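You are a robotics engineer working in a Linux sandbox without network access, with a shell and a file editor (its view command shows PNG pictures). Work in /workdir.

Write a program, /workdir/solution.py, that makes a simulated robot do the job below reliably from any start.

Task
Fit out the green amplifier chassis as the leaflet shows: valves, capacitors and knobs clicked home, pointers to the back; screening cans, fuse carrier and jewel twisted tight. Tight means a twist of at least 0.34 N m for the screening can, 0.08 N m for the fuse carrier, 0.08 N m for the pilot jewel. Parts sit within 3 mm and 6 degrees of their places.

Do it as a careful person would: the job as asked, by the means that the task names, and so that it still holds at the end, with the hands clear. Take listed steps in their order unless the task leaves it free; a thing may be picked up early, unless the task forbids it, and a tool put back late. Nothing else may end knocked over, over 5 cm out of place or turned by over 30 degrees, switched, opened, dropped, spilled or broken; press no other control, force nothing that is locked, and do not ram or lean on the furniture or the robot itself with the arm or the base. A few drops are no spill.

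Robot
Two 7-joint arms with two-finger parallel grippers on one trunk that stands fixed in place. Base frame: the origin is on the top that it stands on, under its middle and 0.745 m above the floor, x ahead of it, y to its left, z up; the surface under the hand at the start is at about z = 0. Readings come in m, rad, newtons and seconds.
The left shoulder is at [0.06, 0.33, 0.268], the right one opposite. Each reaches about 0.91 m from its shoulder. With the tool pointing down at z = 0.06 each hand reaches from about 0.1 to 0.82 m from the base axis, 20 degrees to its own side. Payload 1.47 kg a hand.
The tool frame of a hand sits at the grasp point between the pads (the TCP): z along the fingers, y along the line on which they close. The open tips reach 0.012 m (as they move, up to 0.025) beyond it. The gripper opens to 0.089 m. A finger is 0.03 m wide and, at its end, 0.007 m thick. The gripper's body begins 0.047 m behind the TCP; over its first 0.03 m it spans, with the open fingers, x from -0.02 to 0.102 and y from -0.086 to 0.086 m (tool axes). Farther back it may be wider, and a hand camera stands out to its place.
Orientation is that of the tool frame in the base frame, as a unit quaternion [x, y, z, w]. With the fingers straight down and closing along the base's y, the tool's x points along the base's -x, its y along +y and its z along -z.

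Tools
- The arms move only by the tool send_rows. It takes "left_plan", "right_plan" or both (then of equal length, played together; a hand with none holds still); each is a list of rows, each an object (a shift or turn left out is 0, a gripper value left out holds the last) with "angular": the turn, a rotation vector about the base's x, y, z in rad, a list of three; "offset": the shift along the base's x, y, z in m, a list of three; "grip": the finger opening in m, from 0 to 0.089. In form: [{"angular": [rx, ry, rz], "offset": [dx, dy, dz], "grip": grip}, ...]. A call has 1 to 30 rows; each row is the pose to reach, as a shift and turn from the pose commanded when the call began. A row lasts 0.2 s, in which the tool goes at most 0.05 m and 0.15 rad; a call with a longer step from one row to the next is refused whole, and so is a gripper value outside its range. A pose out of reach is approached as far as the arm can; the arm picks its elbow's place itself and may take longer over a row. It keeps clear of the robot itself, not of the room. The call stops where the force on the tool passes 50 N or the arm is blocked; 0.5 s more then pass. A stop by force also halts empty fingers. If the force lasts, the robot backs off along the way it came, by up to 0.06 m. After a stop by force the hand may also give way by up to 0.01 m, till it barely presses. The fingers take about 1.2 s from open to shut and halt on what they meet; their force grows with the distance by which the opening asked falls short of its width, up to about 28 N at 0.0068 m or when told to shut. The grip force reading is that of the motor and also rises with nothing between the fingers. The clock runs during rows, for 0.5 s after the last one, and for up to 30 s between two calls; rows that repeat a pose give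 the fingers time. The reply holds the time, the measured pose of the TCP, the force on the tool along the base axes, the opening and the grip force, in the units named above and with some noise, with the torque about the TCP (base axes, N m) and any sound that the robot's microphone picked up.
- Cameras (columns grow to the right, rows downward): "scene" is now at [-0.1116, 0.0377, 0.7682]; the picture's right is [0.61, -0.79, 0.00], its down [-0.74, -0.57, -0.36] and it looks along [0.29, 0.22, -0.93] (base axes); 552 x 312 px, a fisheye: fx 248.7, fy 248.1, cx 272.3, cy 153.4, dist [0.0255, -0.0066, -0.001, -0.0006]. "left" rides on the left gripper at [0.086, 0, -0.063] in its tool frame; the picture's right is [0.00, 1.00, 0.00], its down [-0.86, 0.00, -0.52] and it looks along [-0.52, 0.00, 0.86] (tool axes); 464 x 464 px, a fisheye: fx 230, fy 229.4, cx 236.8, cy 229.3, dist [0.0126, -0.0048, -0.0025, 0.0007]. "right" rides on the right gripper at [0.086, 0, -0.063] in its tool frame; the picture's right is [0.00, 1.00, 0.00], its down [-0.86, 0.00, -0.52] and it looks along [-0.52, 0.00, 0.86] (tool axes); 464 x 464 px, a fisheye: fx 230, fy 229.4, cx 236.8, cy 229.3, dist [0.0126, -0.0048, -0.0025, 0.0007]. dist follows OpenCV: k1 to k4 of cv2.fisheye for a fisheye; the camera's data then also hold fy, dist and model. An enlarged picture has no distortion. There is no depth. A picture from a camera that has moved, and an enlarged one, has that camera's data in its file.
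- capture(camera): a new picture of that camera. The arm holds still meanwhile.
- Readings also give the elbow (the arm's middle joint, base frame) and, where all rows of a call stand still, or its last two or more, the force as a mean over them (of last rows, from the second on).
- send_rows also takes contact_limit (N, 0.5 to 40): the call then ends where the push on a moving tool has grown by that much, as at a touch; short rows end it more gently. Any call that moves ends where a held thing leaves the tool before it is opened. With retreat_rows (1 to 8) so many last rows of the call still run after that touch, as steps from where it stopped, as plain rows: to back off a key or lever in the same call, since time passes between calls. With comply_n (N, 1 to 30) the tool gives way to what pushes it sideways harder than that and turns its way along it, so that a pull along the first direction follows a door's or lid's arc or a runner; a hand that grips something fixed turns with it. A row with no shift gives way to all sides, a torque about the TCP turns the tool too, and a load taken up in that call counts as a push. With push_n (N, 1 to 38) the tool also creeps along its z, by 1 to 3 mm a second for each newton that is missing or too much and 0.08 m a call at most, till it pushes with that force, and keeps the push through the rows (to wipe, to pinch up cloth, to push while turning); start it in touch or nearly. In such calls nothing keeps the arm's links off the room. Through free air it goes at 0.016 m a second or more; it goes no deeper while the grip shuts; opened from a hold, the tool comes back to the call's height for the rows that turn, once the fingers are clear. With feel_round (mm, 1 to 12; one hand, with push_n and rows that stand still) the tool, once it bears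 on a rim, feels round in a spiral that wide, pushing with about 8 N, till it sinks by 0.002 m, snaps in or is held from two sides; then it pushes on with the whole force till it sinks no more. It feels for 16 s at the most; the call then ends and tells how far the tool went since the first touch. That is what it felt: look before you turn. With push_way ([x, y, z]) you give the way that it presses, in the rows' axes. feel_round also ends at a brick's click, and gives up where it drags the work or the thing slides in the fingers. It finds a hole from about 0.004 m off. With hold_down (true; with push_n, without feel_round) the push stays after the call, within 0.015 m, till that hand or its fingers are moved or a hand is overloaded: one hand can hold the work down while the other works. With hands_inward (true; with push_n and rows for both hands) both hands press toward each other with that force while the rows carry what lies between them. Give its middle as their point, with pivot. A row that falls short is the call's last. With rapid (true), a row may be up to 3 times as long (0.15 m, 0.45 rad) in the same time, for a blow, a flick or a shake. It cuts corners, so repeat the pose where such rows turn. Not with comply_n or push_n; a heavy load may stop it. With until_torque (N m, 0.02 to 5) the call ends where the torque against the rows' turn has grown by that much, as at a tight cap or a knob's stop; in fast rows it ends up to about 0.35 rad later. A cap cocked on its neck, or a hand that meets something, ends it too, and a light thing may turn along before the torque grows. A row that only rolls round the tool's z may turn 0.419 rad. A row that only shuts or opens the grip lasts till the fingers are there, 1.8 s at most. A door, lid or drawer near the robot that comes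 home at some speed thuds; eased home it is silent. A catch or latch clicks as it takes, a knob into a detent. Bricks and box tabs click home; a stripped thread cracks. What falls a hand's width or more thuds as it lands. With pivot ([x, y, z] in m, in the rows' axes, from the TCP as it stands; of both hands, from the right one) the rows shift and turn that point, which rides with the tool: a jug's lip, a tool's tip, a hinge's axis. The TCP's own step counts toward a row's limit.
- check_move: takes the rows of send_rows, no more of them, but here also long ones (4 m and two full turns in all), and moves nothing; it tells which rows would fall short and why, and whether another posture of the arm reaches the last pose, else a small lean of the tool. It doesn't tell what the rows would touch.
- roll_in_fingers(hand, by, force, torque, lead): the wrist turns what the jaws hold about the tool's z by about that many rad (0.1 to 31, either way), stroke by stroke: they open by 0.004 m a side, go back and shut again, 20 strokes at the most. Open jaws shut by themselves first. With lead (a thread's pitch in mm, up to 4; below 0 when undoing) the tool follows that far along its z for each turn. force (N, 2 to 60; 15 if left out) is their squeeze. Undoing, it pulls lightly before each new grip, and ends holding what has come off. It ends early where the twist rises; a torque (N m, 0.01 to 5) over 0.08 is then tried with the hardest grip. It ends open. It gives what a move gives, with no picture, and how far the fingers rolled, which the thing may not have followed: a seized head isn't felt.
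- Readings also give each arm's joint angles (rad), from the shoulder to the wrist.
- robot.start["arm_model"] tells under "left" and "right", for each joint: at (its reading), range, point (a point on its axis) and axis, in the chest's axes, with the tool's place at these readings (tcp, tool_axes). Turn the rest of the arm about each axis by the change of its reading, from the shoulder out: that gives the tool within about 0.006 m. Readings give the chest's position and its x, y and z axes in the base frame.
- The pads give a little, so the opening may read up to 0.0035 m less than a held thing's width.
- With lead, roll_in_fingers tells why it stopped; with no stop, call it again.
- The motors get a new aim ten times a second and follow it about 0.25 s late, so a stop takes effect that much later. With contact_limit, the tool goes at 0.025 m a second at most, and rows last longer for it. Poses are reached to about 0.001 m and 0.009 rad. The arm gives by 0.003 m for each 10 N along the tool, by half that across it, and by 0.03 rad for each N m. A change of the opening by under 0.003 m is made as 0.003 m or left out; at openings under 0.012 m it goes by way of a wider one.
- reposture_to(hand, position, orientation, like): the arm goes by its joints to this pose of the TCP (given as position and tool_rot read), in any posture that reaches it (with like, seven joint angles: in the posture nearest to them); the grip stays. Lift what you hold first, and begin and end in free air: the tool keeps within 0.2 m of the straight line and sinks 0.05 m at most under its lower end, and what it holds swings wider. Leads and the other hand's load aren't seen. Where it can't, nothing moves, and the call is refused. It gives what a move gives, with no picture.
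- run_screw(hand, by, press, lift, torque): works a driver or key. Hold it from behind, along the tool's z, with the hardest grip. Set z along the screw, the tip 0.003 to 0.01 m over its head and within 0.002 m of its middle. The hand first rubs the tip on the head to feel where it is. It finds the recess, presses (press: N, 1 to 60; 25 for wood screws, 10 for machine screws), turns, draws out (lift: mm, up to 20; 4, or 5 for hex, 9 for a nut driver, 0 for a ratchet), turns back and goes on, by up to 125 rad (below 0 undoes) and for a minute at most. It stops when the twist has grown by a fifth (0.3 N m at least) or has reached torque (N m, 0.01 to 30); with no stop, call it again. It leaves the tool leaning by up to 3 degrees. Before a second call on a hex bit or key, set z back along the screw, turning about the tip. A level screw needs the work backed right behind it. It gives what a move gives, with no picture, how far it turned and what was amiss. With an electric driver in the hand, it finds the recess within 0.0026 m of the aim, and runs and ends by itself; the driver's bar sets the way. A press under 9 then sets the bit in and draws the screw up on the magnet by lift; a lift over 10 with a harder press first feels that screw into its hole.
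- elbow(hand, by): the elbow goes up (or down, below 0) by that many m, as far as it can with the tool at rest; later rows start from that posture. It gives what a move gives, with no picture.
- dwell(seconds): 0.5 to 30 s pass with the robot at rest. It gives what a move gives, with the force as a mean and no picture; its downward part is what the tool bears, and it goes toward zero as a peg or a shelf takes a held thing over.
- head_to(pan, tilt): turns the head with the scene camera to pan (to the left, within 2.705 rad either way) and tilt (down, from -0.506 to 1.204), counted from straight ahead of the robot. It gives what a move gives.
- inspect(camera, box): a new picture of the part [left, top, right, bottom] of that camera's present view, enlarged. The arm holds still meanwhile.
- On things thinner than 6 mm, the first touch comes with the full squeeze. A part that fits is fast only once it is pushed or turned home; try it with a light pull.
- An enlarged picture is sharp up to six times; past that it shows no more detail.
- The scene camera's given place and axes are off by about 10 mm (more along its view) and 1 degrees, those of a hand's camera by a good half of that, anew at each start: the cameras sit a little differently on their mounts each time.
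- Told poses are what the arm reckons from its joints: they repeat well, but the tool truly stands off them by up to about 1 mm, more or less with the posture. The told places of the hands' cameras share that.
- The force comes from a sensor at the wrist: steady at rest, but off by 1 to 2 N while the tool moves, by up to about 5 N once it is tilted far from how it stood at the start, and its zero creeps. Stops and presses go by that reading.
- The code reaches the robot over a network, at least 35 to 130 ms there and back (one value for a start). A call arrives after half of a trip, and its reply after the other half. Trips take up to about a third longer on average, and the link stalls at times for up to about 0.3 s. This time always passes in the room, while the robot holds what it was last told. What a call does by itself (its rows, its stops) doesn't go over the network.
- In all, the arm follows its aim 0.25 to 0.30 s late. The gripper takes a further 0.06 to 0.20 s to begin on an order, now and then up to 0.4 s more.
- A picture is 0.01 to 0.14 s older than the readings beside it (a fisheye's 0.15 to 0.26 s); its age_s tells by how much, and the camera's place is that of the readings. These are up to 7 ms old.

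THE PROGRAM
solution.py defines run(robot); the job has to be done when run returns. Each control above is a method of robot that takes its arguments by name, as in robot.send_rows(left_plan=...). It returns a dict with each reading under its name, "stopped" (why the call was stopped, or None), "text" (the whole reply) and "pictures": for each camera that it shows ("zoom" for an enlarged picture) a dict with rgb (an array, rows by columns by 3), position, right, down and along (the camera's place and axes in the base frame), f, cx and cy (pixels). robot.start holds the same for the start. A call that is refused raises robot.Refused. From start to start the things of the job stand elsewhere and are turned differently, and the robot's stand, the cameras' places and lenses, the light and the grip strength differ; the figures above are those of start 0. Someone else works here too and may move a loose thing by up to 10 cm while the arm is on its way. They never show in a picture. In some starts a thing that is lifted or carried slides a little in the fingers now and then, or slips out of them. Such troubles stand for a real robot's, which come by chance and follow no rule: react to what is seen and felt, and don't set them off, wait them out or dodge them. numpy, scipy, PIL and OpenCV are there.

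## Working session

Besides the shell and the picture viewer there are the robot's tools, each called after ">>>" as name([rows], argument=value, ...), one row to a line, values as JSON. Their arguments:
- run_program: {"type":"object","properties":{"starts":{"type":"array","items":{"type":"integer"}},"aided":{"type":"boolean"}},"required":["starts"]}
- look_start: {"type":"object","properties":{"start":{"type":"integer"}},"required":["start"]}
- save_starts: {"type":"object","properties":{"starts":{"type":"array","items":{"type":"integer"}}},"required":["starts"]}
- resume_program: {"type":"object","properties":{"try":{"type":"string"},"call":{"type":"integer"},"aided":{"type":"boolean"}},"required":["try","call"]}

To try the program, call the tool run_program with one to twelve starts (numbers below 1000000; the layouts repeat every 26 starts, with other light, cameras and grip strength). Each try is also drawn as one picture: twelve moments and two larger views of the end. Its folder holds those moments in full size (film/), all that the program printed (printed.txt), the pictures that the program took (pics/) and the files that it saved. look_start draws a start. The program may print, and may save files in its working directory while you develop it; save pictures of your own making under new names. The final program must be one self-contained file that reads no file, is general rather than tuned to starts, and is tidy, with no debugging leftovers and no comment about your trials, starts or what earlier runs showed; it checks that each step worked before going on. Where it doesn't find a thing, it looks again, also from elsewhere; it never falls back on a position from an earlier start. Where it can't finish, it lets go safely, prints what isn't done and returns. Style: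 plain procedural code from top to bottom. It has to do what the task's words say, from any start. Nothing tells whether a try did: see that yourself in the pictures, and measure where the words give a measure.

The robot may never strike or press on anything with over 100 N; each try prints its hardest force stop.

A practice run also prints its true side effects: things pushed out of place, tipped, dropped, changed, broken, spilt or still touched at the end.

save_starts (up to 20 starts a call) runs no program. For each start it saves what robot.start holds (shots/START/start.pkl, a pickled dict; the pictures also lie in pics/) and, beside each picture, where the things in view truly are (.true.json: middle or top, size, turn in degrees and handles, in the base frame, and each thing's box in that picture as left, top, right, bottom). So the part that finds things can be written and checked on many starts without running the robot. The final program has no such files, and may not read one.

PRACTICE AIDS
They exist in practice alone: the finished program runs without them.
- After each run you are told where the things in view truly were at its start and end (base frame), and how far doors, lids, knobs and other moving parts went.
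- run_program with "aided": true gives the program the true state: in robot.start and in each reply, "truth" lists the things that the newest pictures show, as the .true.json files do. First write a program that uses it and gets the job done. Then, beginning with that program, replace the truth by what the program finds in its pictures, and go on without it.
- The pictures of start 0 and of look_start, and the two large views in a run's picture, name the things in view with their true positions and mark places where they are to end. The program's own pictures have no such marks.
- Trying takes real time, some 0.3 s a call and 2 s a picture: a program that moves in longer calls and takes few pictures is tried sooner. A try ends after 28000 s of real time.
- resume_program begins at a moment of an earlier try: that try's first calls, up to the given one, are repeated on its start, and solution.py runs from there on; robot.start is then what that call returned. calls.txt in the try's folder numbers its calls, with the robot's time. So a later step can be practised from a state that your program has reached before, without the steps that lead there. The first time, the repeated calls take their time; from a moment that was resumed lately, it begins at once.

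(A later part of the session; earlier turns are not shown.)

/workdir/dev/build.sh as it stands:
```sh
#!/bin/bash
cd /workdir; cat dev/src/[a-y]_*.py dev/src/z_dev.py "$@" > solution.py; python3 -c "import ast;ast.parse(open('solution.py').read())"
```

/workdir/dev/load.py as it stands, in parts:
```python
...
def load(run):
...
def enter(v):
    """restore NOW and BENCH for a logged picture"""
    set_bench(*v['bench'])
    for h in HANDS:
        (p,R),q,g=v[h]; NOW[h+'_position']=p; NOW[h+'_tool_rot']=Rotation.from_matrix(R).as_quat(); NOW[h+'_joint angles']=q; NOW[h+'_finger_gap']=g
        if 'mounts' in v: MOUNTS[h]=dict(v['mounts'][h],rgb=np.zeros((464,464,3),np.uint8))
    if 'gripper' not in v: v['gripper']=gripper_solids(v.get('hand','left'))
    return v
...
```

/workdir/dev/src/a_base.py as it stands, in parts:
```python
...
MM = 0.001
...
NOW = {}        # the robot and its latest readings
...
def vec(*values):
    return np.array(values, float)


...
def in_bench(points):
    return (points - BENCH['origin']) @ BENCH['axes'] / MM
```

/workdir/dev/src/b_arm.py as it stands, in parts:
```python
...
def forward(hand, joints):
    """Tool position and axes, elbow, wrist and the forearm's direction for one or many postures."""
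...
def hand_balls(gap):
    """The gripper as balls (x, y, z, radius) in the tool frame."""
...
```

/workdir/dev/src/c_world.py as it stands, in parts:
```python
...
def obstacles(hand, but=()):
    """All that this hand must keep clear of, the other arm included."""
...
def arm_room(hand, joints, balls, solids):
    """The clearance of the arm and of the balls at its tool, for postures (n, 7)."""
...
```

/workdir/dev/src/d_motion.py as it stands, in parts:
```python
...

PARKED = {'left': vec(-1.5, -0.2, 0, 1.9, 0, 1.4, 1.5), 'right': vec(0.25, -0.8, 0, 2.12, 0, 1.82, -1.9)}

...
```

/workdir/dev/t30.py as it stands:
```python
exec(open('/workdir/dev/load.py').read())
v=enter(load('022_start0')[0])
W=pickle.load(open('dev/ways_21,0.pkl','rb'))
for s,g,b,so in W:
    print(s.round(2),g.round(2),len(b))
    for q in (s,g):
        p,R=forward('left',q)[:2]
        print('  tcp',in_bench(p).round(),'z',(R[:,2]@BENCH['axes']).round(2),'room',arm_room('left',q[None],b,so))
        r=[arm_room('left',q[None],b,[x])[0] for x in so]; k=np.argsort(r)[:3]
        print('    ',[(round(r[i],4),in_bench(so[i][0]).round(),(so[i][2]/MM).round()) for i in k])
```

```bash
cd /workdir; export OMP_NUM_THREADS=1; python3 dev/t30.py | cut -c1-300 | head -12; cat > dev/t31.py <<'E'
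exec(open('/workdir/dev/load.py').read())
v=enter(load('022_start0')[0])
W=pickle.load(open('dev/ways_21,0.pkl','rb'))
s,g,b,so=W[0]
for name,pt in zip(('tcp','','elbow','wrist'),forward('left',s)[:4]):
    if name: print(name,in_bench(pt).round())
for name,pt in zip(('tcp','','elbow','wrist'),forward('right',PARKED['right'])[:4]):
    if name: print('R',name,in_bench(pt).round())
for j in range(7):
    print(j,[ (arm_room('left',(s+d*np.eye(7)[j])[None],b,so)[0]/MM).round() for d in (-0.3,-0.2,-0.1,-0.05,0.05,0.1,0.2,0.3)])
E
python3 dev/t31.py | sed 's/np.float64//g'
```

```text
[ 1.35  1.   -0.18  1.13 -0.22  2.01  2.75] [ 1.21 -0.06  0.04  2.3  -0.14  0.93  1.89] 59
  tcp [349.  99.  88.] z [-0.61 -0.61 -0.5 ] room [0.011]
     [(np.float64(0.0107), array([504., 240., 558.]), array([110., 165.])), (np.float64(0.0109), array([320.,  70.,  44.]), array([18., 35.])), (np.float64(0.04), array([ 0., -0., 31.]), array([160.,  85.,  31.]))]
  tcp [395.  48. 162.] z [-0.12  0.03 -0.99] room [0.04]
     [(np.float64(0.04), array([ -0., -20.,   6.]), array([400., 140.,   6.])), (np.float64(0.04), array([-326., -148.,    6.]), array([55., 10.,  6.])), (np.float64(0.04), array([ 0., -0., 31.]), array([160.,  85.,  31.]))]
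tcp [349.  99.  88.]
elbow [ 362. -100.  384.]
wrist [496. 205. 273.]
R tcp [504. 240. 423.]
R elbow [839.  42. 510.]
R wrist [570. 201. 670.]
0 [(1.0), (25.0), (-7.0), (-4.0), (12.0), (-17.0), (-73.0), (-110.0)]
1 [(-116.0), (-69.0), (-32.0), (-5.0), (3.0), (-0.0), (-28.0), (-76.0)]
2 [(2.0), (6.0), (-2.0), (-1.0), (6.0), (10.0), (-22.0), (-53.0)]
3 [(-61.0), (-33.0), (-5.0), (2.0), (0.0), (-4.0), (-12.0), (-26.0)]
4 [(11.0), (11.0), (1.0), (4.0), (5.0), (-0.0), (11.0), (11.0)]
5 [(11.0), (11.0), (11.0), (10.0), (4.0), (2.0), (11.0), (11.0)]
6 [(10.0), (10.0), (10.0), (11.0), (11.0), (10.0), (10.0), (10.0)]
```

```bash
cd /workdir; ls runs/ | tail -12; ls runs/022_start0 runs/022_start0/film
```

```text
021_start6
022_start0
022_start10
022_start21
022_start4
023_start0
023_start1
023_start3
023_start5
023_start6
023_start7
023_start8
runs/022_start0:
calls.txt
dbg.txt
film
film.png
ims.pkl
log.pkl
pics
printed.txt
solution.py
states.pkl

runs/022_start0/film:
00_0s.png
01_39s.png
02_105s.png
03_171s.png
04_269s.png
05_412s.png
06_565s.png
07_805s.png
08_993s.png
09_1225s.png
10_1430s.png
11_1726s.png
```

View /workdir/runs/022_start0/film.png

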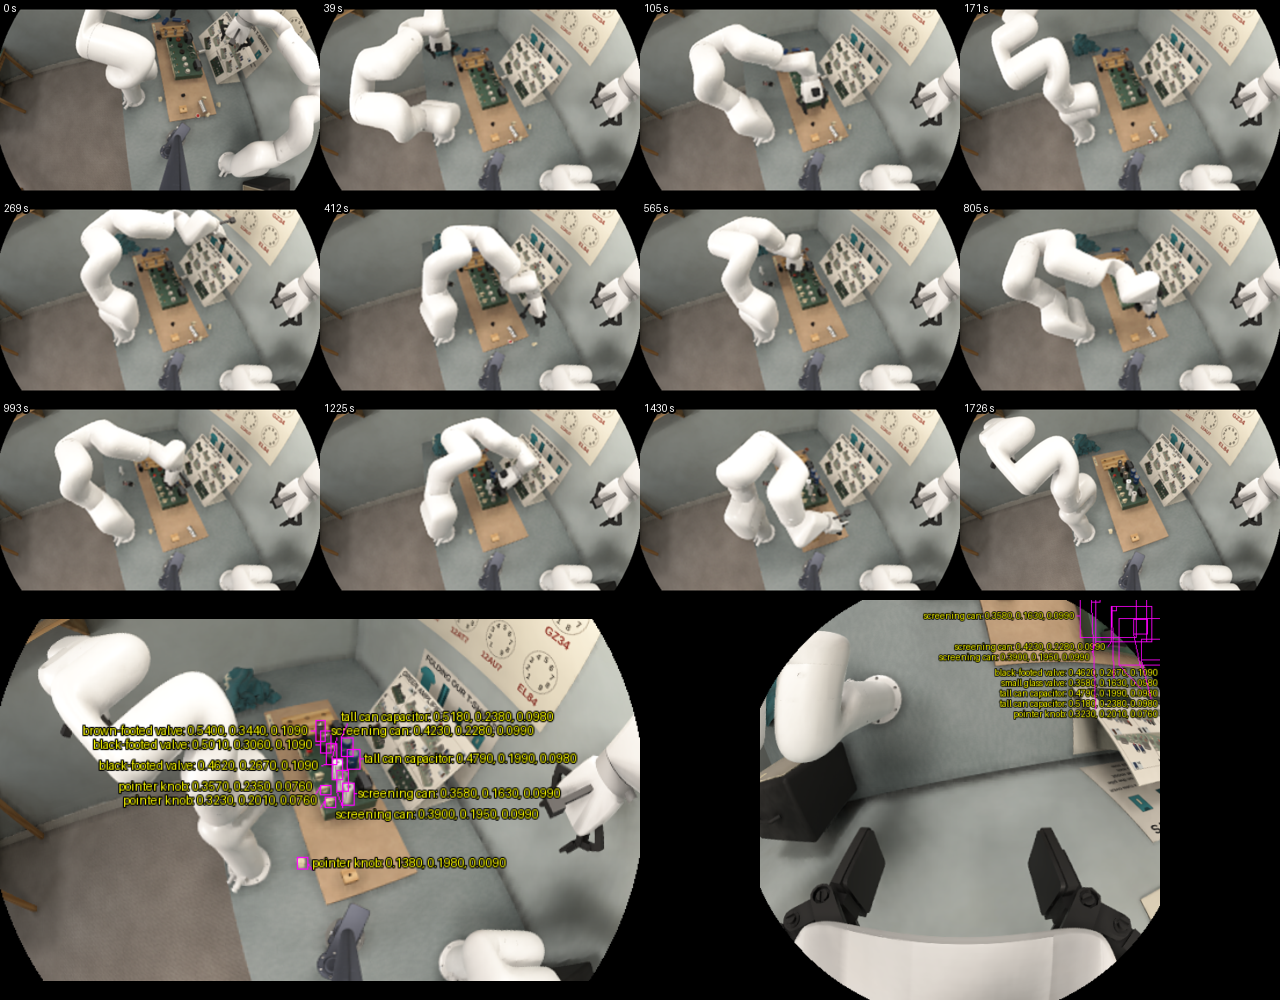

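```bash
cd /workdir; export OMP_NUM_THREADS=1; cat > dev/t31.py <<'E'
exec(open('/workdir/dev/load.py').read())
v=enter(load('022_start0')[0]); NOW['left_joint angles']=vec(-0.9,-0.5,0.5,2.08,0.28,1.55,2.7)
for q in ((0.25,-0.8,0,2.12,0,1.82,-1.9),(0.15,-1.0,0,2.05,0,2.09,-1.9),(0.2,-0.95,0,1.95,0,2.14,-1.9),(0.2,-0.9,0,1.85,0,2.19,-1.9)):
    q=vec(*q); print(q,[in_bench(p).round() for p in (forward('right',q)[k] for k in (0,2,3))],arm_room('right',q[None],hand_balls(0.089),obstacles('right')))
E
python3 dev/t31.py | sed 's/array//g'; ls runs/*/pics | grep -c scene; grep -l head_to runs/00*/calls.txt | head
```

```text
[ 0.25 -0.8   0.    2.12  0.    1.82 -1.9 ] [([504., 240., 423.]), ([839.,  42., 510.]), ([570., 201., 670.])] [0.04]
[ 0.15 -1.    0.    2.05  0.    2.09 -1.9 ] [([596., 200., 461.]), ([865.,   1., 471.]), ([657., 154., 708.])] [0.039]
[ 0.2  -0.95  0.    1.95  0.    2.14 -1.9 ] [([594., 194., 485.]), ([863.,  16., 481.]), ([657., 152., 731.])] [0.04]
[ 0.2  -0.9   0.    1.85  0.    2.19 -1.9 ] [([595., 193., 507.]), ([854.,  22., 491.]), ([659., 151., 754.])] [0.04]
134
```

```bash
cd /workdir; export OMP_NUM_THREADS=1; sed -i "s/'right': vec(0.25, -0.8, 0, 2.12, 0, 1.82, -1.9)/'right': vec(0.2, -0.95, 0, 1.95, 0, 2.14, -1.9)/" dev/src/d_motion.py; bash dev/build.sh; (timeout 500 python3 dev/mock.py 21,0  21,0,1 21,0,3 1,0 2,1,1 3,0,2 5,1 > /tmp/m1.txt &  timeout 500 python3 dev/mock.py 7,0 9,1,1 11,0,2 13,1 14,0,1 15,1,2 16,0 > /tmp/m2.txt; wait); cat /tmp/m1.txt /tmp/m2.txt | cut -c1-300
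```

```text
21 0 None 22s 102 r|knF0|knF0|knF0|knF15|je|furF60|carF0|carF52|smF0|smF0|smF0|caF0|caF38|carF60|foF60|forF52|foF0
21 0 1 21s 108 r|knF0|knF0|knF0|knF0|je|furF52|carF0|carF52short|smF0|smF0|smF0|caF0|caF60|carF60|foF60|forF60|foF0
21 0 3 16s 88 r|knF0|knF0|knF7|knF23|je|furF60|carF0|carF52|smF0|smF0|smF0|caF0|caF38|caF52|foF60|foF60|foF0
1 0 None 13s 85 |knF0|knF0|knF7|knrF0|je|furF60|caF30|carF52|smF0|smF0|smF0|caF52|caF45|carF52|foF45|foF60|foF52
2 1 1 19s 103 |knF0|knF0|knF8|knrrF0|je|furF60|carF52|carrF52|smF0|smF0|smF0|caF60|caF53|caF60|foF0|foF52|forF60
3 0 2 17s 86 r|knF0|knF0|knF0|knF8|je|fuF60|caF60|carF52|smF0|smF0|smF0|caF52|caF45|caF60|foF0|foF60|forF60
5 1 None 18s 116 r|knF0|knF0|knrF15|knrF0|je|furF60|caF60|carshortrF52|smF0|smF0|smF0|caF60|caF45|caF45|foF60|forF60|forF60
7 0 None 20s 99 r|knF0|knF0|knF7|knrF0|je|fuF45|carF60|carF52|smF0|smF0|smF0|caF45|caF52|carF60|foF0|foF60|foF52
9 1 1 16s 96 r|knF0|knF0|knF8|knrF0|je|fuF60|caF60|carF52|smF0|smF0|smF0|caF60|caF60|carF60|foF60|foF60|forF60
11 0 2 17s 106 r|knF0|knF0|knF0|knF8|je|fuF60|carF60|carF52|smF0|smF0|smF0|caF60|caF45|carF60|foF45|foF52|forF52
13 1 None 15s 106 |knF0|knF0|knF7|knrF0|jeF0|fuF45|caF60|carrF52|smF0|smF0|smF0|caF52|caF52|caF60|foF45|foF52|forF52short<pick failed >F45
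14 0 1 19s 101 r|knF0|knF0|knF0|knrF0|je|furF60|caF45|carF52|smF0|smF0|smF0|caF45|carF52|caF60|foF45|foF60|forF60
15 1 2 14s 89 r|knF0|knF7|knrF8|knrrF0|je|fuF60|caF52|caF38|smF0|smF0|smF0|caF60|caF60|caF60|foF60|foF52|foF0
16 0 None 14s 83 r|knF0|knF0|knF0|knrF0|je|fuF60|caF60|caF45|smF0|smF0|smF0|caF60|caF52|carF60|foF45|foF52|foF60
```

```bash
cd /workdir; export OMP_NUM_THREADS=1; L=""; for s in $(seq 0 25); do L="$L $s,$((s%2)),$((s+10)) $s,$(((s+1)%2)),$((s+50))"; done; nohup nice -n 19 python3 dev/mock.py $L > /tmp/m_all.txt 2>&1 &
echo started
```

```text
started
```

>>> run_program(starts=[1,2,3,5,7,9,11,13], aided=true)

```text
start 1: the program ran to its end; ended at 1727 s after 1060 calls; force stops 0; side effects: none; picture: runs/024_start1/film.png
truly, at the start (base frame, m): brown-footed valve middle [0.734, 0.475, 0.028], turned 24.0 degrees; black-footed valve middle [0.436, 0.43, 0.027], turned 60.0 degrees; black-footed valve middle [0.581, 0.581, 0.027], turned -112.0 degrees; small glass valve middle [0.66, 0.361, 0.049], turned -135.0 degrees; screening can middle [0.457, -0.05, 0.015], turned 131.0 degrees; small glass valve middle [0.61, 0.411, 0.049], turned -135.0 degrees; screening can middle [0.223, 0.086, 0.027], turned 175.0 degrees; small glass valve middle [0.561, 0.46, 0.049], turned -135.0 degrees; screening can middle [0.216, 0.287, 0.015], turned -116.0 degrees; tall can capacitor middle [0.799, 0.466, 0.029], turned -132.0 degrees; tall can capacitor middle [0.719, 0.563, 0.028], turned 71.0 degrees; pointer knob middle [0.294, -0.078, 0.023], turned -17.0 degrees; pointer knob middle [0.162, -0.069, 0.009], turned 38.0 degrees; pointer knob middle [0.273, -0.027, 0.023], turned 104.0 degrees; pointer knob middle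 [0.121, 0.167, 0.011], turned -117.0 degrees; fuse carrier middle [0.224, 0.152, 0.024], turned 48.0 degrees
truly, at the end (base frame, m): brown-footed valve middle [0.539, 0.345, 0.109], turned 117.0 degrees; black-footed valve middle [0.462, 0.267, 0.109], turned 112.0 degrees; black-footed valve middle [0.501, 0.306, 0.109], turned 81.0 degrees; screening can middle [0.358, 0.163, 0.099], turned 103.0 degrees; screening can middle [0.423, 0.228, 0.099], turned -20.0 degrees; screening can middle [0.39, 0.195, 0.099], turned 133.0 degrees; tall can capacitor middle [0.479, 0.199, 0.098], turned -114.0 degrees; tall can capacitor middle [0.518, 0.238, 0.098], turned -175.0 degrees; pointer knob middle [0.324, 0.201, 0.076], turned -135.0 degrees; pointer knob middle [0.147, -0.099, 0.009], turned 17.0 degrees; pointer knob middle [0.357, 0.235, 0.076], turned -135.0 degrees; pointer knob middle [0.391, 0.269, 0.076], turned -135.0 degrees; fuse carrier middle [0.503, 0.385, 0.081], turned 163.0 degrees; pilot jewel middle [0.464, 0.345, 0.078], turned -3.0 degrees
Not done: a knob

start 2: the program ran to its end; ended at 1620 s after 1088 calls; force stops 0; side effects: none; picture: runs/024_start2/film.png
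truly, at the start (base frame, m): brown-footed valve middle [0.843, 0.646, 0.016], turned -138.0 degrees; black-footed valve middle [0.694, 0.494, 0.06], turned -135.0 degrees; black-footed valve middle [0.412, 0.575, 0.016], turned 159.0 degrees; small glass valve middle [0.695, 0.397, 0.049], turned -135.0 degrees; screening can middle [0.407, 0.052, 0.026], turned -169.0 degrees; small glass valve middle [0.646, 0.446, 0.049], turned -135.0 degrees; screening can middle [0.339, 0.015, 0.027], turned -123.0 degrees; small glass valve middle [0.596, 0.496, 0.049], turned -135.0 degrees; screening can middle [0.181, 0.325, 0.015], turned 94.0 degrees; tall can capacitor middle [0.841, 0.443, 0.026], turned -37.0 degrees; tall can capacitor middle [0.795, 0.513, 0.029], turned 148.0 degrees; pointer knob middle [0.345, -0.067, 0.009], turned -38.0 degrees; pointer knob middle [0.29, -0.032, 0.023], turned 128.0 degrees; pointer knob middle [0.303, 0.136, 0.023], turned -49.0 degrees; pointer knob middle [0.169, 0.142, 0.023], turned -46.0 degrees; fuse carrier middle [0.192, 0.056, 0.023], turned -52.0 degrees
truly, at the end (base frame, m): brown-footed valve middle [0.575, 0.38, 0.109], turned 111.0 degrees; black-footed valve middle [0.497, 0.302, 0.109], turned -89.0 degrees; black-footed valve middle [0.536, 0.341, 0.109], turned 89.0 degrees; screening can middle [0.426, 0.23, 0.099], turned 131.0 degrees; small glass valve middle [0.393, 0.198, 0.099], turned -119.0 degrees; screening can middle [0.458, 0.263, 0.099], turned 125.0 degrees; screening can middle [0.393, 0.198, 0.099], turned 173.0 degrees; tall can capacitor middle [0.554, 0.274, 0.098], turned -177.0 degrees; tall can capacitor middle [0.514, 0.234, 0.098], turned -114.0 degrees; pointer knob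 middle [0.393, 0.27, 0.076], turned -135.0 degrees; pointer knob middle [0.359, 0.236, 0.076], turned -134.0 degrees; pointer knob middle [0.427, 0.304, 0.076], turned -135.0 degrees; fuse carrier middle [0.539, 0.42, 0.081], turned 97.0 degrees; pilot jewel middle [0.499, 0.38, 0.078], turned -107.0 degrees
All parts are fitted.

start 3: the program ran to its end; ended at 1401 s after 877 calls; force stops 0; side effects: none; picture: runs/024_start3/film.png
truly, at the start (base frame, m): brown-footed valve middle [0.872, 0.532, 0.016], turned -142.0 degrees; black-footed valve middle [0.658, 0.459, 0.06], turned -135.0 degrees; black-footed valve middle [0.462, 0.51, 0.023], turned 97.0 degrees; small glass valve middle [0.66, 0.361, 0.049], turned -135.0 degrees; screening can middle [0.531, 0.109, 0.015], turned -76.0 degrees; small glass valve middle [0.61, 0.411, 0.049], turned -135.0 degrees; screening can middle [0.33, -0.03, 0.027], turned -69.0 degrees; small glass valve middle [0.561, 0.46, 0.049], turned -135.0 degrees; screening can middle [0.209, 0.327, 0.015], turned -21.0 degrees; tall can capacitor middle [0.818, 0.236, 0.018], turned -63.0 degrees; tall can capacitor middle [0.717, 0.587, 0.025], turned 58.0 degrees; pointer knob middle [0.214, -0.091, 0.011], turned 30.0 degrees; pointer knob middle [0.275, -0.071, 0.023], turned -135.0 degrees; pointer knob middle [0.225, 0.079, 0.023], turned -127.0 degrees; pointer knob middle [0.099, 0.178, 0.011], turned 14.0 degrees; fuse carrier middle [0.252, 0.47, 0.012], turned -72.0 degrees
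truly, at the end (base frame, m): brown-footed valve middle [0.54, 0.345, 0.109], turned 90.0 degrees; black-footed valve middle [0.462, 0.267, 0.109], turned -120.0 degrees; black-footed valve middle [0.501, 0.306, 0.109], turned -148.0 degrees; screening can middle [0.423, 0.228, 0.099], turned -8.0 degrees; screening can middle [0.39, 0.195, 0.099], turned 120.0 degrees; screening can middle [0.358, 0.163, 0.099], turned -113.0 degrees; tall can capacitor middle [0.479, 0.199, 0.098], turned -45.0 degrees; tall can capacitor middle [0.518, 0.238, 0.098], turned -81.0 degrees; pointer knob middle [0.425, 0.303, 0.076], turned -135.0 degrees; pointer knob middle [0.357, 0.235, 0.076], turned -135.0 degrees; pointer knob middle [0.323, 0.202, 0.076], turned -135.0 degrees; pointer knob middle [0.391, 0.269, 0.076], turned -135.0 degrees; fuse carrier middle [0.504, 0.385, 0.081], turned -123.0 degrees; pilot jewel middle [0.464, 0.345, 0.078], turned -18.0 degrees
All parts are fitted.

start 5: the program ran to its end; ended at 1274 s after 759 calls; force stops 0; side effects: none; picture: runs/024_start5/film.png
truly, at the start (base frame, m): brown-footed valve middle [0.739, 0.463, 0.028], turned 44.0 degrees; black-footed valve middle [0.393, 0.393, 0.028], turned 14.0 degrees; black-footed valve middle [0.442, 0.453, 0.027], turned 107.0 degrees; small glass valve middle [0.66, 0.361, 0.049], turned -135.0 degrees; screening can middle [0.545, 0.117, 0.014], turned 87.0 degrees; small glass valve middle [0.61, 0.411, 0.049], turned -135.0 degrees; screening can middle [0.339, 0.082, 0.027], turned -16.0 degrees; small glass valve middle [0.561, 0.46, 0.049], turned -135.0 degrees; screening can middle [0.256, 0.212, 0.027], turned -68.0 degrees; tall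 can capacitor middle [0.84, 0.456, 0.018], turned -71.0 degrees; tall can capacitor middle [0.719, 0.542, 0.029], turned 69.0 degrees; pointer knob middle [0.236, 0.045, 0.023], turned -143.0 degrees; pointer knob middle [0.196, -0.043, 0.023], turned -81.0 degrees; pointer knob middle [0.142, -0.019, 0.011], turned -130.0 degrees; pointer knob middle [0.066, 0.116, 0.009], turned 100.0 degrees; fuse carrier middle [0.242, 0.311, 0.012], turned -134.0 degrees
truly, at the end (base frame, m): brown-footed valve middle [0.539, 0.344, 0.109], turned 100.0 degrees; black-footed valve middle [0.501, 0.306, 0.109], turned 64.0 degrees; black-footed valve middle [0.462, 0.267, 0.109], turned 129.0 degrees; screening can middle [0.423, 0.228, 0.099], turned -91.0 degrees; screening can middle [0.39, 0.195, 0.099], turned 125.0 degrees; screening can middle [0.358, 0.162, 0.099], turned 140.0 degrees; tall can capacitor middle [0.479, 0.199, 0.098], turned -77.0 degrees; tall can capacitor middle [0.518, 0.238, 0.098], turned -94.0 degrees; pointer knob middle [0.323, 0.201, 0.076], turned -135.0 degrees; pointer knob middle [0.357, 0.235, 0.076], turned -135.0 degrees; pointer knob middle [0.391, 0.269, 0.076], turned -135.0 degrees; pointer knob middle [0.425, 0.303, 0.076], turned -135.0 degrees; fuse carrier middle [0.503, 0.385, 0.081], turned 173.0 degrees; pilot jewel middle [0.464, 0.345, 0.078], turned -52.0 degrees
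All parts are fitted.

start 7: the program ran to its end; ended at 1691 s after 1052 calls; force stops 0; side effects: none; picture: runs/024_start7/film.png
truly, at the start (base frame, m): brown-footed valve middle [0.738, 0.469, 0.028], turned -165.0 degrees; black-footed valve middle [0.414, 0.456, 0.024], turned 93.0 degrees; black-footed valve middle [0.609, 0.508, 0.06], turned -135.0 degrees; small glass valve middle [0.66, 0.361, 0.049], turned -135.0 degrees; screening can middle [0.603, 0.181, 0.017], turned -73.0 degrees; small glass valve middle [0.61, 0.411, 0.049], turned -135.0 degrees; screening can middle [0.065, -0.05, 0.015], turned -161.0 degrees; small glass valve middle [0.561, 0.46, 0.049], turned -135.0 degrees; screening can middle [0.057, 0.125, 0.015], turned 159.0 degrees; tall can capacitor middle [0.798, 0.401, 0.026], turned -62.0 degrees; tall can capacitor middle [0.726, 0.596, 0.017], turned 85.0 degrees; pointer knob middle [0.331, -0.03, 0.023], turned -146.0 degrees; pointer knob middle [0.268, -0.083, 0.023], turned -5.0 degrees; pointer knob middle [0.178, 0.023, 0.023], turned -35.0 degrees; pointer knob middle [0.302, 0.358, 0.011], turned -109.0 degrees; fuse carrier middle [0.143, 0.135, 0.024], turned 92.0 degrees
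truly, at the end (base frame, m): brown-footed valve middle [0.54, 0.344, 0.109], turned 117.0 degrees; black-footed valve middle [0.502, 0.305, 0.109], turned 71.0 degrees; black-footed valve middle [0.462, 0.266, 0.109], turned -136.0 degrees; small glass valve middle [0.358, 0.163, 0.098], turned -75.0 degrees; screening can middle [0.423, 0.228, 0.099], turned -52.0 degrees; screening can middle [0.391, 0.195, 0.099], turned -17.0 degrees; screening can middle [0.358, 0.163, 0.099], turned -123.0 degrees; tall can capacitor middle [0.479, 0.199, 0.098], turned -93.0 degrees; tall can capacitor middle [0.519, 0.238, 0.098], turned 167.0 degrees; pointer knob middle [0.324, 0.202, 0.076], turned -135.0 degrees; pointer knob middle [0.358, 0.235, 0.076], turned -135.0 degrees; pointer knob middle [0.426, 0.303, 0.076], turned -135.0 degrees; pointer knob middle [0.392, 0.269, 0.076], turned -135.0 degrees; fuse carrier middle [0.504, 0.384, 0.081], turned 142.0 degrees; pilot jewel middle [0.465, 0.345, 0.078], turned 33.0 degrees
All parts are fitted.

start 9: the program ran to its end; ended at 1477 s after 895 calls; force stops 0; side effects: none; picture: runs/024_start9/film.png
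truly, at the start (base frame, m): brown-footed valve middle [0.8, 0.465, 0.028], turned 39.0 degrees; black-footed valve middle [0.46, 0.457, 0.028], turned 112.0 degrees; black-footed valve middle [0.412, 0.395, 0.027], turned 26.0 degrees; small glass valve middle [0.66, 0.361, 0.049], turned -135.0 degrees; screening can middle [0.532, 0.12, 0.021], turned 7.0 degrees; small glass valve middle [0.61, 0.411, 0.049], turned -135.0 degrees; screening can middle [0.224, 0.107, 0.027], turned 127.0 degrees; small glass valve middle [0.561, 0.46, 0.049], turned -135.0 degrees; screening can middle [0.298, 0.31, 0.026], turned -63.0 degrees; tall can capacitor middle [0.8, 0.324, 0.017], turned 112.0 degrees; tall can capacitor middle [0.733, 0.328, 0.025], turned -87.0 degrees; pointer knob middle [0.348, -0.09, 0.009], turned -53.0 degrees; pointer knob middle [0.258, -0.107, 0.023], turned -114.0 degrees; pointer knob middle [0.361, 0.003, 0.023], turned 127.0 degrees; pointer knob middle [0.123, 0.112, 0.023], turned 147.0 degrees; fuse carrier middle [0.212, 0.157, 0.024], turned 90.0 degrees
truly, at the end (base frame, m): brown-footed valve middle [0.54, 0.345, 0.109], turned 135.0 degrees; black-footed valve middle [0.462, 0.269, 0.11], turned 106.0 degrees; black-footed valve middle [0.501, 0.306, 0.109], turned 104.0 degrees; small glass valve middle [0.358, 0.163, 0.098], turned -93.0 degrees; screening can middle [0.423, 0.228, 0.099], turned 3.0 degrees; screening can middle [0.358, 0.163, 0.099], turned 62.0 degrees; screening can middle [0.39, 0.196, 0.099], turned 163.0 degrees; tall can capacitor middle [0.518, 0.239, 0.098], turned 171.0 degrees; tall can capacitor middle [0.479, 0.199, 0.098], turned -92.0 degrees; pointer knob middle [0.425, 0.303,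 0.076], turned -135.0 degrees; pointer knob middle [0.358, 0.236, 0.076], turned -135.0 degrees; pointer knob middle [0.324, 0.202, 0.076], turned -135.0 degrees; pointer knob middle [0.391, 0.269, 0.076], turned -135.0 degrees; fuse carrier middle [0.504, 0.385, 0.081], turned 80.0 degrees; pilot jewel middle [0.464, 0.345, 0.078], turned -113.0 degrees
All parts are fitted.

start 11: the program ran to its end; ended at 1630 s after 1046 calls; force stops 0; side effects: none; picture: runs/024_start11/film.png
truly, at the start (base frame, m): brown-footed valve middle [0.827, 0.438, 0.025], turned -79.0 degrees; black-footed valve middle [0.429, 0.395, 0.028], turned 101.0 degrees; black-footed valve middle [0.533, 0.586, 0.022], turned 86.0 degrees; small glass valve middle [0.66, 0.361, 0.049], turned -135.0 degrees; screening can middle [0.486, 0.055, 0.015], turned -68.0 degrees; small glass valve middle [0.61, 0.411, 0.049], turned -135.0 degrees; screening can middle [0.178, -0.078, 0.014], turned -128.0 degrees; small glass valve middle [0.561, 0.46, 0.049], turned -135.0 degrees; screening can middle [0.215, 0.164, 0.027], turned -73.0 degrees; tall can capacitor middle [0.771, 0.292, 0.017], turned 74.0 degrees; tall can capacitor middle [0.736, 0.488, 0.03], turned -33.0 degrees; pointer knob middle [0.304, 0.04, 0.023], turned 81.0 degrees; pointer knob middle [0.226, 0.098, 0.023], turned 70.0 degrees; pointer knob middle [0.229, -0.104, 0.011], turned 28.0 degrees; pointer knob middle [0.238, 0.291, 0.011], turned 58.0 degrees; fuse carrier middle [0.14, 0.091, 0.024], turned 48.0 degrees
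truly, at the end (base frame, m): brown-footed valve middle [0.54, 0.345, 0.109], turned 86.0 degrees; black-footed valve middle [0.501, 0.307, 0.11], turned 113.0 degrees; black-footed valve middle [0.462, 0.267, 0.109], turned 63.0 degrees; screening can middle [0.423, 0.228, 0.099], turned 175.0 degrees; screening can middle [0.358, 0.163, 0.099], turned 104.0 degrees; screening can middle [0.391, 0.195, 0.099], turned -90.0 degrees; tall can capacitor middle [0.479, 0.199, 0.098], turned -65.0 degrees; tall can capacitor middle [0.518, 0.238, 0.098], turned -96.0 degrees; pointer knob middle [0.324, 0.201, 0.076], turned -135.0 degrees; pointer knob middle [0.358, 0.235, 0.076], turned -135.0 degrees; pointer knob middle [0.426, 0.303, 0.076], turned -135.0 degrees; pointer knob middle [0.392, 0.269, 0.076], turned -135.0 degrees; fuse carrier middle [0.504, 0.385, 0.081], turned -178.0 degrees; pilot jewel middle [0.464, 0.345, 0.078], turned 31.0 degrees
The can slipped out of the fingers.
The capacitor slipped out of the fingers.
The footed valve slipped out of the fingers.
All parts are fitted.

start 13: the program ran to its end; ended at 1691 s after 1021 calls; force stops 0; side effects: none; picture: runs/024_start13/film.png
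truly, at the start (base frame, m): brown-footed valve middle [0.782, 0.446, 0.028], turned 101.0 degrees; black-footed valve middle [0.402, 0.556, 0.016], turned 80.0 degrees; black-footed valve middle [0.495, 0.478, 0.028], turned 163.0 degrees; screening can middle [0.359, 0.03, 0.027], turned -78.0 degrees; small glass valve middle [0.61, 0.411, 0.049], turned -135.0 degrees; screening can middle [0.281, 0.017, 0.027], turned -170.0 degrees; small glass valve middle [0.561, 0.46, 0.049], turned -135.0 degrees; screening can middle [0.094, 0.172, 0.015], turned -40.0 degrees; tall can capacitor middle [0.713, 0.341, 0.029], turned 141.0 degrees; tall can capacitor middle [0.72, 0.537, 0.029], turned -173.0 degrees; pointer knob middle [0.183, -0.04, 0.023], turned 103.0 degrees; pointer knob middle [0.376, -0.047, 0.009], turned -36.0 degrees; pointer knob middle [0.277, -0.054, 0.023], turned -106.0 degrees; pointer knob middle [0.212, 0.287, 0.011], turned 26.0 degrees; fuse carrier middle [0.11, 0.125, 0.024], turned -112.0 degrees; pilot jewel middle [0.276, 0.1, 0.024], turned -31.0 degrees
truly, at the end (base frame, m): brown-footed valve middle [0.54, 0.345, 0.109], turned 105.0 degrees; black-footed valve middle [0.462, 0.266, 0.109], turned 93.0 degrees; black-footed valve middle [0.501, 0.305, 0.109], turned 98.0 degrees; small glass valve middle [0.358, 0.162, 0.098], turned -74.0 degrees; screening can middle [0.358, 0.162, 0.099], turned 164.0 degrees; screening can middle [0.391, 0.195, 0.099], turned -175.0 degrees; screening can middle [0.423, 0.227, 0.099], turned 25.0 degrees; tall can capacitor middle [0.479, 0.199, 0.098], turned -78.0 degrees; tall can capacitor middle [0.519, 0.238, 0.098], turned -91.0 degrees; pointer knob middle [0.358, 0.235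, 0.076], turned -136.0 degrees; pointer knob middle [0.151, -0.094, 0.009], turned 135.0 degrees; pointer knob middle [0.324, 0.201, 0.076], turned -135.0 degrees; pointer knob middle [0.392, 0.269, 0.076], turned -135.0 degrees; fuse carrier middle [0.504, 0.385, 0.081], turned 122.0 degrees; pilot jewel middle [0.464, 0.345, 0.078], turned 28.0 degrees
The can slipped out of the fingers.
Not done: a knob
```

```bash
cd /workdir; python3 dev/rep.py 024_start1 | cut -c1-190 | head -90
```

```text
101 survey 45 tiles; leaflet True
117 examine 0 can [282 -51 27] sc 4490 col 1.67 sh 0.65 err [-2.5 0.4 -0.4] tilt 90/90 vote 0.0
162 not there: knob [-317 -172 10]
169 examine 1 knob [-330 -158 14] sc 2153 col 0.75 sh 0.76 err [454.7 426 2.4] tilt 163/0
169 not there: knob [-303 -178 10]
187 examine 3 small valve [-223 -5 49] sc 5696 col 0.58 sh 0.91 err [0.3 0.5 -0 ] tilt 0/0
187 not there: small valve [-224 -5 49]
196 not there: small valve [-127 -101 72]
199 examine 0 small valve [-36 -96 73] sc -2111 col -1.93 sh 0.46 err [-147.3 -116.5 24.1] tilt 90/0
202 examine 1 small valve [-37 -96 72] sc -2232 col -1.27 sh 0.51 err [-147.1 -116.3 22.5] tilt 83/0
202 not there: small valve [-36 -101 72]
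205 examine 0 small valve [-71 -96 73] sc -1824 col -1.81 sh 0.51 err [-123.2 -92.1 24.4] tilt 90/0
208 examine 1 small valve [-73 -96 73] sc -1457 col -1.05 sh 0.57 err [-120.9 -90.4 24.1] tilt 76/0
208 not there: small valve [-68 -101 73]
211 examine 0 small valve [17 -96 73] sc -2263 col -2.00 sh 0.44 err [-185.2 -154.2 24.2] tilt 90/0
214 examine 1 small valve [16 -97 78] sc -3345 col -1.71 sh 0.51 err [-184.4 -153.1 29.2] tilt 104/0
214 not there: small valve [18 -100 73]
245 STOCK {'knob': 4, 'jewel': 1, 'fuse': 1, 'capacitor': 2, 'small valve': 3, 'can': 3, 'footed valve': 3} unsure [] cpu 125
245 STEP knob (128, -62) ref 0  | fit [323 67 23] cost 0.1 lean 0
251 gripped 0.0 of 12.8 [-0.3, 0.6, 0.0] off [0.06 0.62 0.46]
252 pick failed [0.06 0.72 0.46] [-0.5, 0.5, 0.2]
256 examine 0 knob [324 66 23] sc -2333 col -3.00 sh 0.16 err [-21.7 51.5 -0.5] tilt 0/0
260 examine 1 knob [323 66 23] sc -5434 col -3.00 sh 0.13 err [-21.6 51.6 -0.5] tilt 0/0
260 not there: knob [323 67 23]
273 fit plan [349 118 23] cost 0.2 lean 0 | press (128.1 -62.2) 6:66.1 6:66.2 14:65.1*
289 STEP knob (80, -62) ref 0  | fit [340 -3 23] cost 0.1 lean 0 | press (79.7 -62.0) 6:66.3 6:66.4 14:66.1 26:64.9*(80 -62 F-8 3)
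309 STEP knob (32, -62) ref 0  | fit [296 -181 11] cost 0.7 lean 8 | press (31.7 -61.3) 6:66.6 6:66.6 14:66.5 26:65.7*(32 -61 F-8 2)
332 STEP knob (-16, -62) ref 1  | rest knob [433 15 8] cost 2.7 -> [440 30 18] [-0.4 -0.2 0.9]
338 travel failed 0 2 [0.97 0.36 0.65 2.06 -0.68 1.34 -0.46] [1.01 0.37 0.62 2.06 -0.67 1.34 -0.47]
339 travel failed 1 1 [0.97 0.36 0.65 2.06 -0.68 1.34 -0.46] [1.01 0.37 0.62 2.06 -0.67 1.34 -0.47]
340 travel failed 2 1 [0.97 0.36 0.65 2.06 -0.68 1.34 -0.46] [1.01 0.37 0.62 2.06 -0.67 1.34 -0.47]
340 rest plan knob [433 15 8] cost 2.2 -> [440 30 11] [-0.4 0.9 0 ] | rest knob [443 29 9] cost 2.2 -> [460 10 11] [0 1 0]
367 gripped 24.4 of 29.5 [0.0, 3.6, 8.3] off [0.63 -0.49 2.9 ]
368 pick failed [0.23 -1.49 5.1 ] [-0.4, 0.6, -0.1]
375 rest plan knob [440 29 10] cost 2.5 -> [460 10 11] [-0.4 0.9 0 ] | rest knob [458 5 9] cost 2.9 -> [460 10 11] [-0.7 0.7 0 ] | rest knob [460 6 9] cost 2.9 -> [460 10 11] [-0.7 0.7 0 ]
431 rest plan knob [460 8 10] cost 2.8 -> [460 30 11] [-0.7 0.7 0 ] | rest knob [460 29 10] cost 2.6 -> [440 30 11] [-0.4 0.9 0 ] | rest knob [442 26 10] cost 2.2 -> [440 30 11] [-0.4 0.9 0 
475 gripped 24.0 of 29.5 [-0.6, 2.6, 6.2] off [0.8 -0.29 2.81]
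476 pick failed [0.5 -1.19 6.41] [-1.0, 0.4, -0.4]
483 rest plan knob [440 27 9] cost 2.6 -> [460 30 11] [-0.7 0.7 0 ] | rest knob [463 28 10] cost 2.4 -> [440 50 11] [-0.4 0.9 0 ]
507 gripped 22.8 of 29.4 [-1.1, 2.2, 9.6] off [1.19 -2.54 4.05]
508 pick failed [1.19 -2.84 6.25] [-0.9, 0.7, 0.0]
515 rest plan knob [461 28 10] cost 2.7 -> [440 50 11] [-0.7 0.7 0 ] | rest knob [440 47 9] cost 2.4 -> [440 30 11] [-0.4 0.9 0 ] | rest knob [438 25 10] cost 2.7 -> [440 30 11] [-0.7 0.7 0 
571 rest plan knob [440 28 9] cost 2.6 -> [460 10 11] [-0.4 0.9 0 ] | rest knob [459 6 9] cost 2.9 -> [460 30 11] [-0.7 0.7 0 ] | rest knob [463 29 9] cost 2.6 -> [440 50 11] [-0.7 0.7 -0 ]
628 rest plan knob [440 49 10] cost 2.2 -> [460 10 11] [0 1 0]
634 gripped 23.6 of 29.3 [-1.0, 2.1, 6.3] off [0.47 -1 3.38]
635 pick failed [0.37 -1.5 3.38] [-1.2, 0.4, 0.0]
642 rest plan knob [442 49 9] cost 2.5 -> [460 10 11] [-0.9 0.4 -0 ]
647 gripped 22.8 of 29.3 [-1.5, 2.0, 8.3] off [0.68 -1.94 4.38]
648 pick failed [0.08 -3.24 7.68] [-1.1, 0.4, -0.1]
655 rest plan knob [440 48 10] cost 2.7 -> [460 30 11] [-0.7 0.7 0 ]
667 FAILED knob
667 STEP jewel (-73, -62) ref 7  | fit [273 97 24] cost 0.5 lean 0 | press (-73.0 -61.8) 6:69.6 6:69.6
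695 roll [-73.1 -61.7 95.8]  rolled: 2.67 | strokes: 4 | stopped: the twist at the wrist rose to the torque asked 
696 STEP fuse (-129, -62) ref 7  | rest fuse [233 -95 24] cost 2.1 -> [320 90 24] [-0.4 0.9 0 ] | fit [319 90 24] cost 1.3 lean 60
735 press (-128.7 -61.9) 6:68.8 6:68.7
745 roll [-128.6 -61.8 111.7]  rolled: 4.363 | strokes: 4 | stopped: the twist at the wrist rose to the torque ask
746 STEP capacitor (-36, 52) ref 11  | fit [-408 -35 28] cost 0.3 lean 22 | press (-36.4 51.5) 6:64.9 6:64.5 14:64.4 26:62.9*(-36 52 F-10 2)
767 STEP capacitor (19, 52) ref 11  | fit [-395 90 29] cost 0.9 lean 52 | press (19.8 52.3) 6:68.8 6:65.0 6:65.0 14:65.0 26:63.6*(20 52 F-6 2)
789 STEP small valve (39, -8) ref 11  | fit [-223 65 49] cost -0.8 lean 0 | press (39.1 -7.8) 6:75.3 6:75.0 14:72.8 26:69.1*(39 -8 F-9 1)
810 STEP small valve (85, -8) ref 11  | fit [-223 -75 49] cost -0.5 lean 0 | press (85.4 -8.2) 6:76.4 6:76.0 14:73.8 26:70.0*(86 -8 F-9 2)
830 STEP small valve (131, -8) ref 11  | fit [-223 -5 49] cost -0.5 lean 0 | press (131.6 -8.4) 6:76.2 6:76.2 14:74.2 26:70.0*(132 -8 F-8 4)
852 STEP can (39, -8) ref 11  | fit [280 -49 27] cost 0.9 lean 60
858 before can [279 -48 27] sc 4473 col 1.71 sh 0.62 err [1.3 -0.2 -0.4] tilt 90/90 shift [1.7 -0.3 0 ]
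871 press (38.8 -7.9) 6:114.4 6:96.8 6:80.5 6:67.3 6:67.2
883 twist 0.00:0.01
889 STOP send_rows stopped in row 3 (left hand): the torque grew by the amount asked; the commanded pose is now the measured one
890 twist 1.00:0.01
892 STEP can (85, -8) ref 13  | fit [143 -196 15] cost 1.3 lean 38 | press (85.1 -8.0) 6:109.9 6:89.3 6:68.4 6:66.6 6:66.7
918 twist 0.00:-0.02
924 STOP send_rows stopped in row 8 (left hand): the torque grew by the amount asked; the commanded pose is now the measured one
925 twist 1.00:0.00
927 STEP can (131, -8) ref 13  | rest can [211 213 15] cost 2.7 -> [340 70 27] [-0.4 0.9 0 ] | fit [341 70 27] cost 0.8 lean 60 | press (131.1 -8.0) 6:111.2 6:93.5 6:75.9 6:67.7 6:67.7
974 twist 0.00:0.00
980 STOP send_rows stopped in row 3 (left hand): the torque grew by the amount asked; the commanded pose is now the measured one
981 twist 1.00:-0.04
983 STEP footed valve (-16, -8) ref 13  | fit [-113 -141 28] cost 0.1 lean 60 | press (-16.2 -8.8) 6:73.2 6:72.4 14:69.0 26:63.9*(-16 -9 F-4 0)
1003 STEP footed valve (-71, -8) ref 13  | fit [-323 -145 28] cost 0.2 lean 52 | press (-71.9 -9.1) 6:72.7 6:72.7 14:69.0 26:64.0*(-71 -8 F-6 0)
1024 STEP footed valve (-126, -8) ref 13  | fit [-355 38 28] cost 0.4 lean 60 | press (-126.4 -8.4) 6:74.1 6:74.1 14:70.2 26:64.9*(-126 -7 F-6 1)
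```

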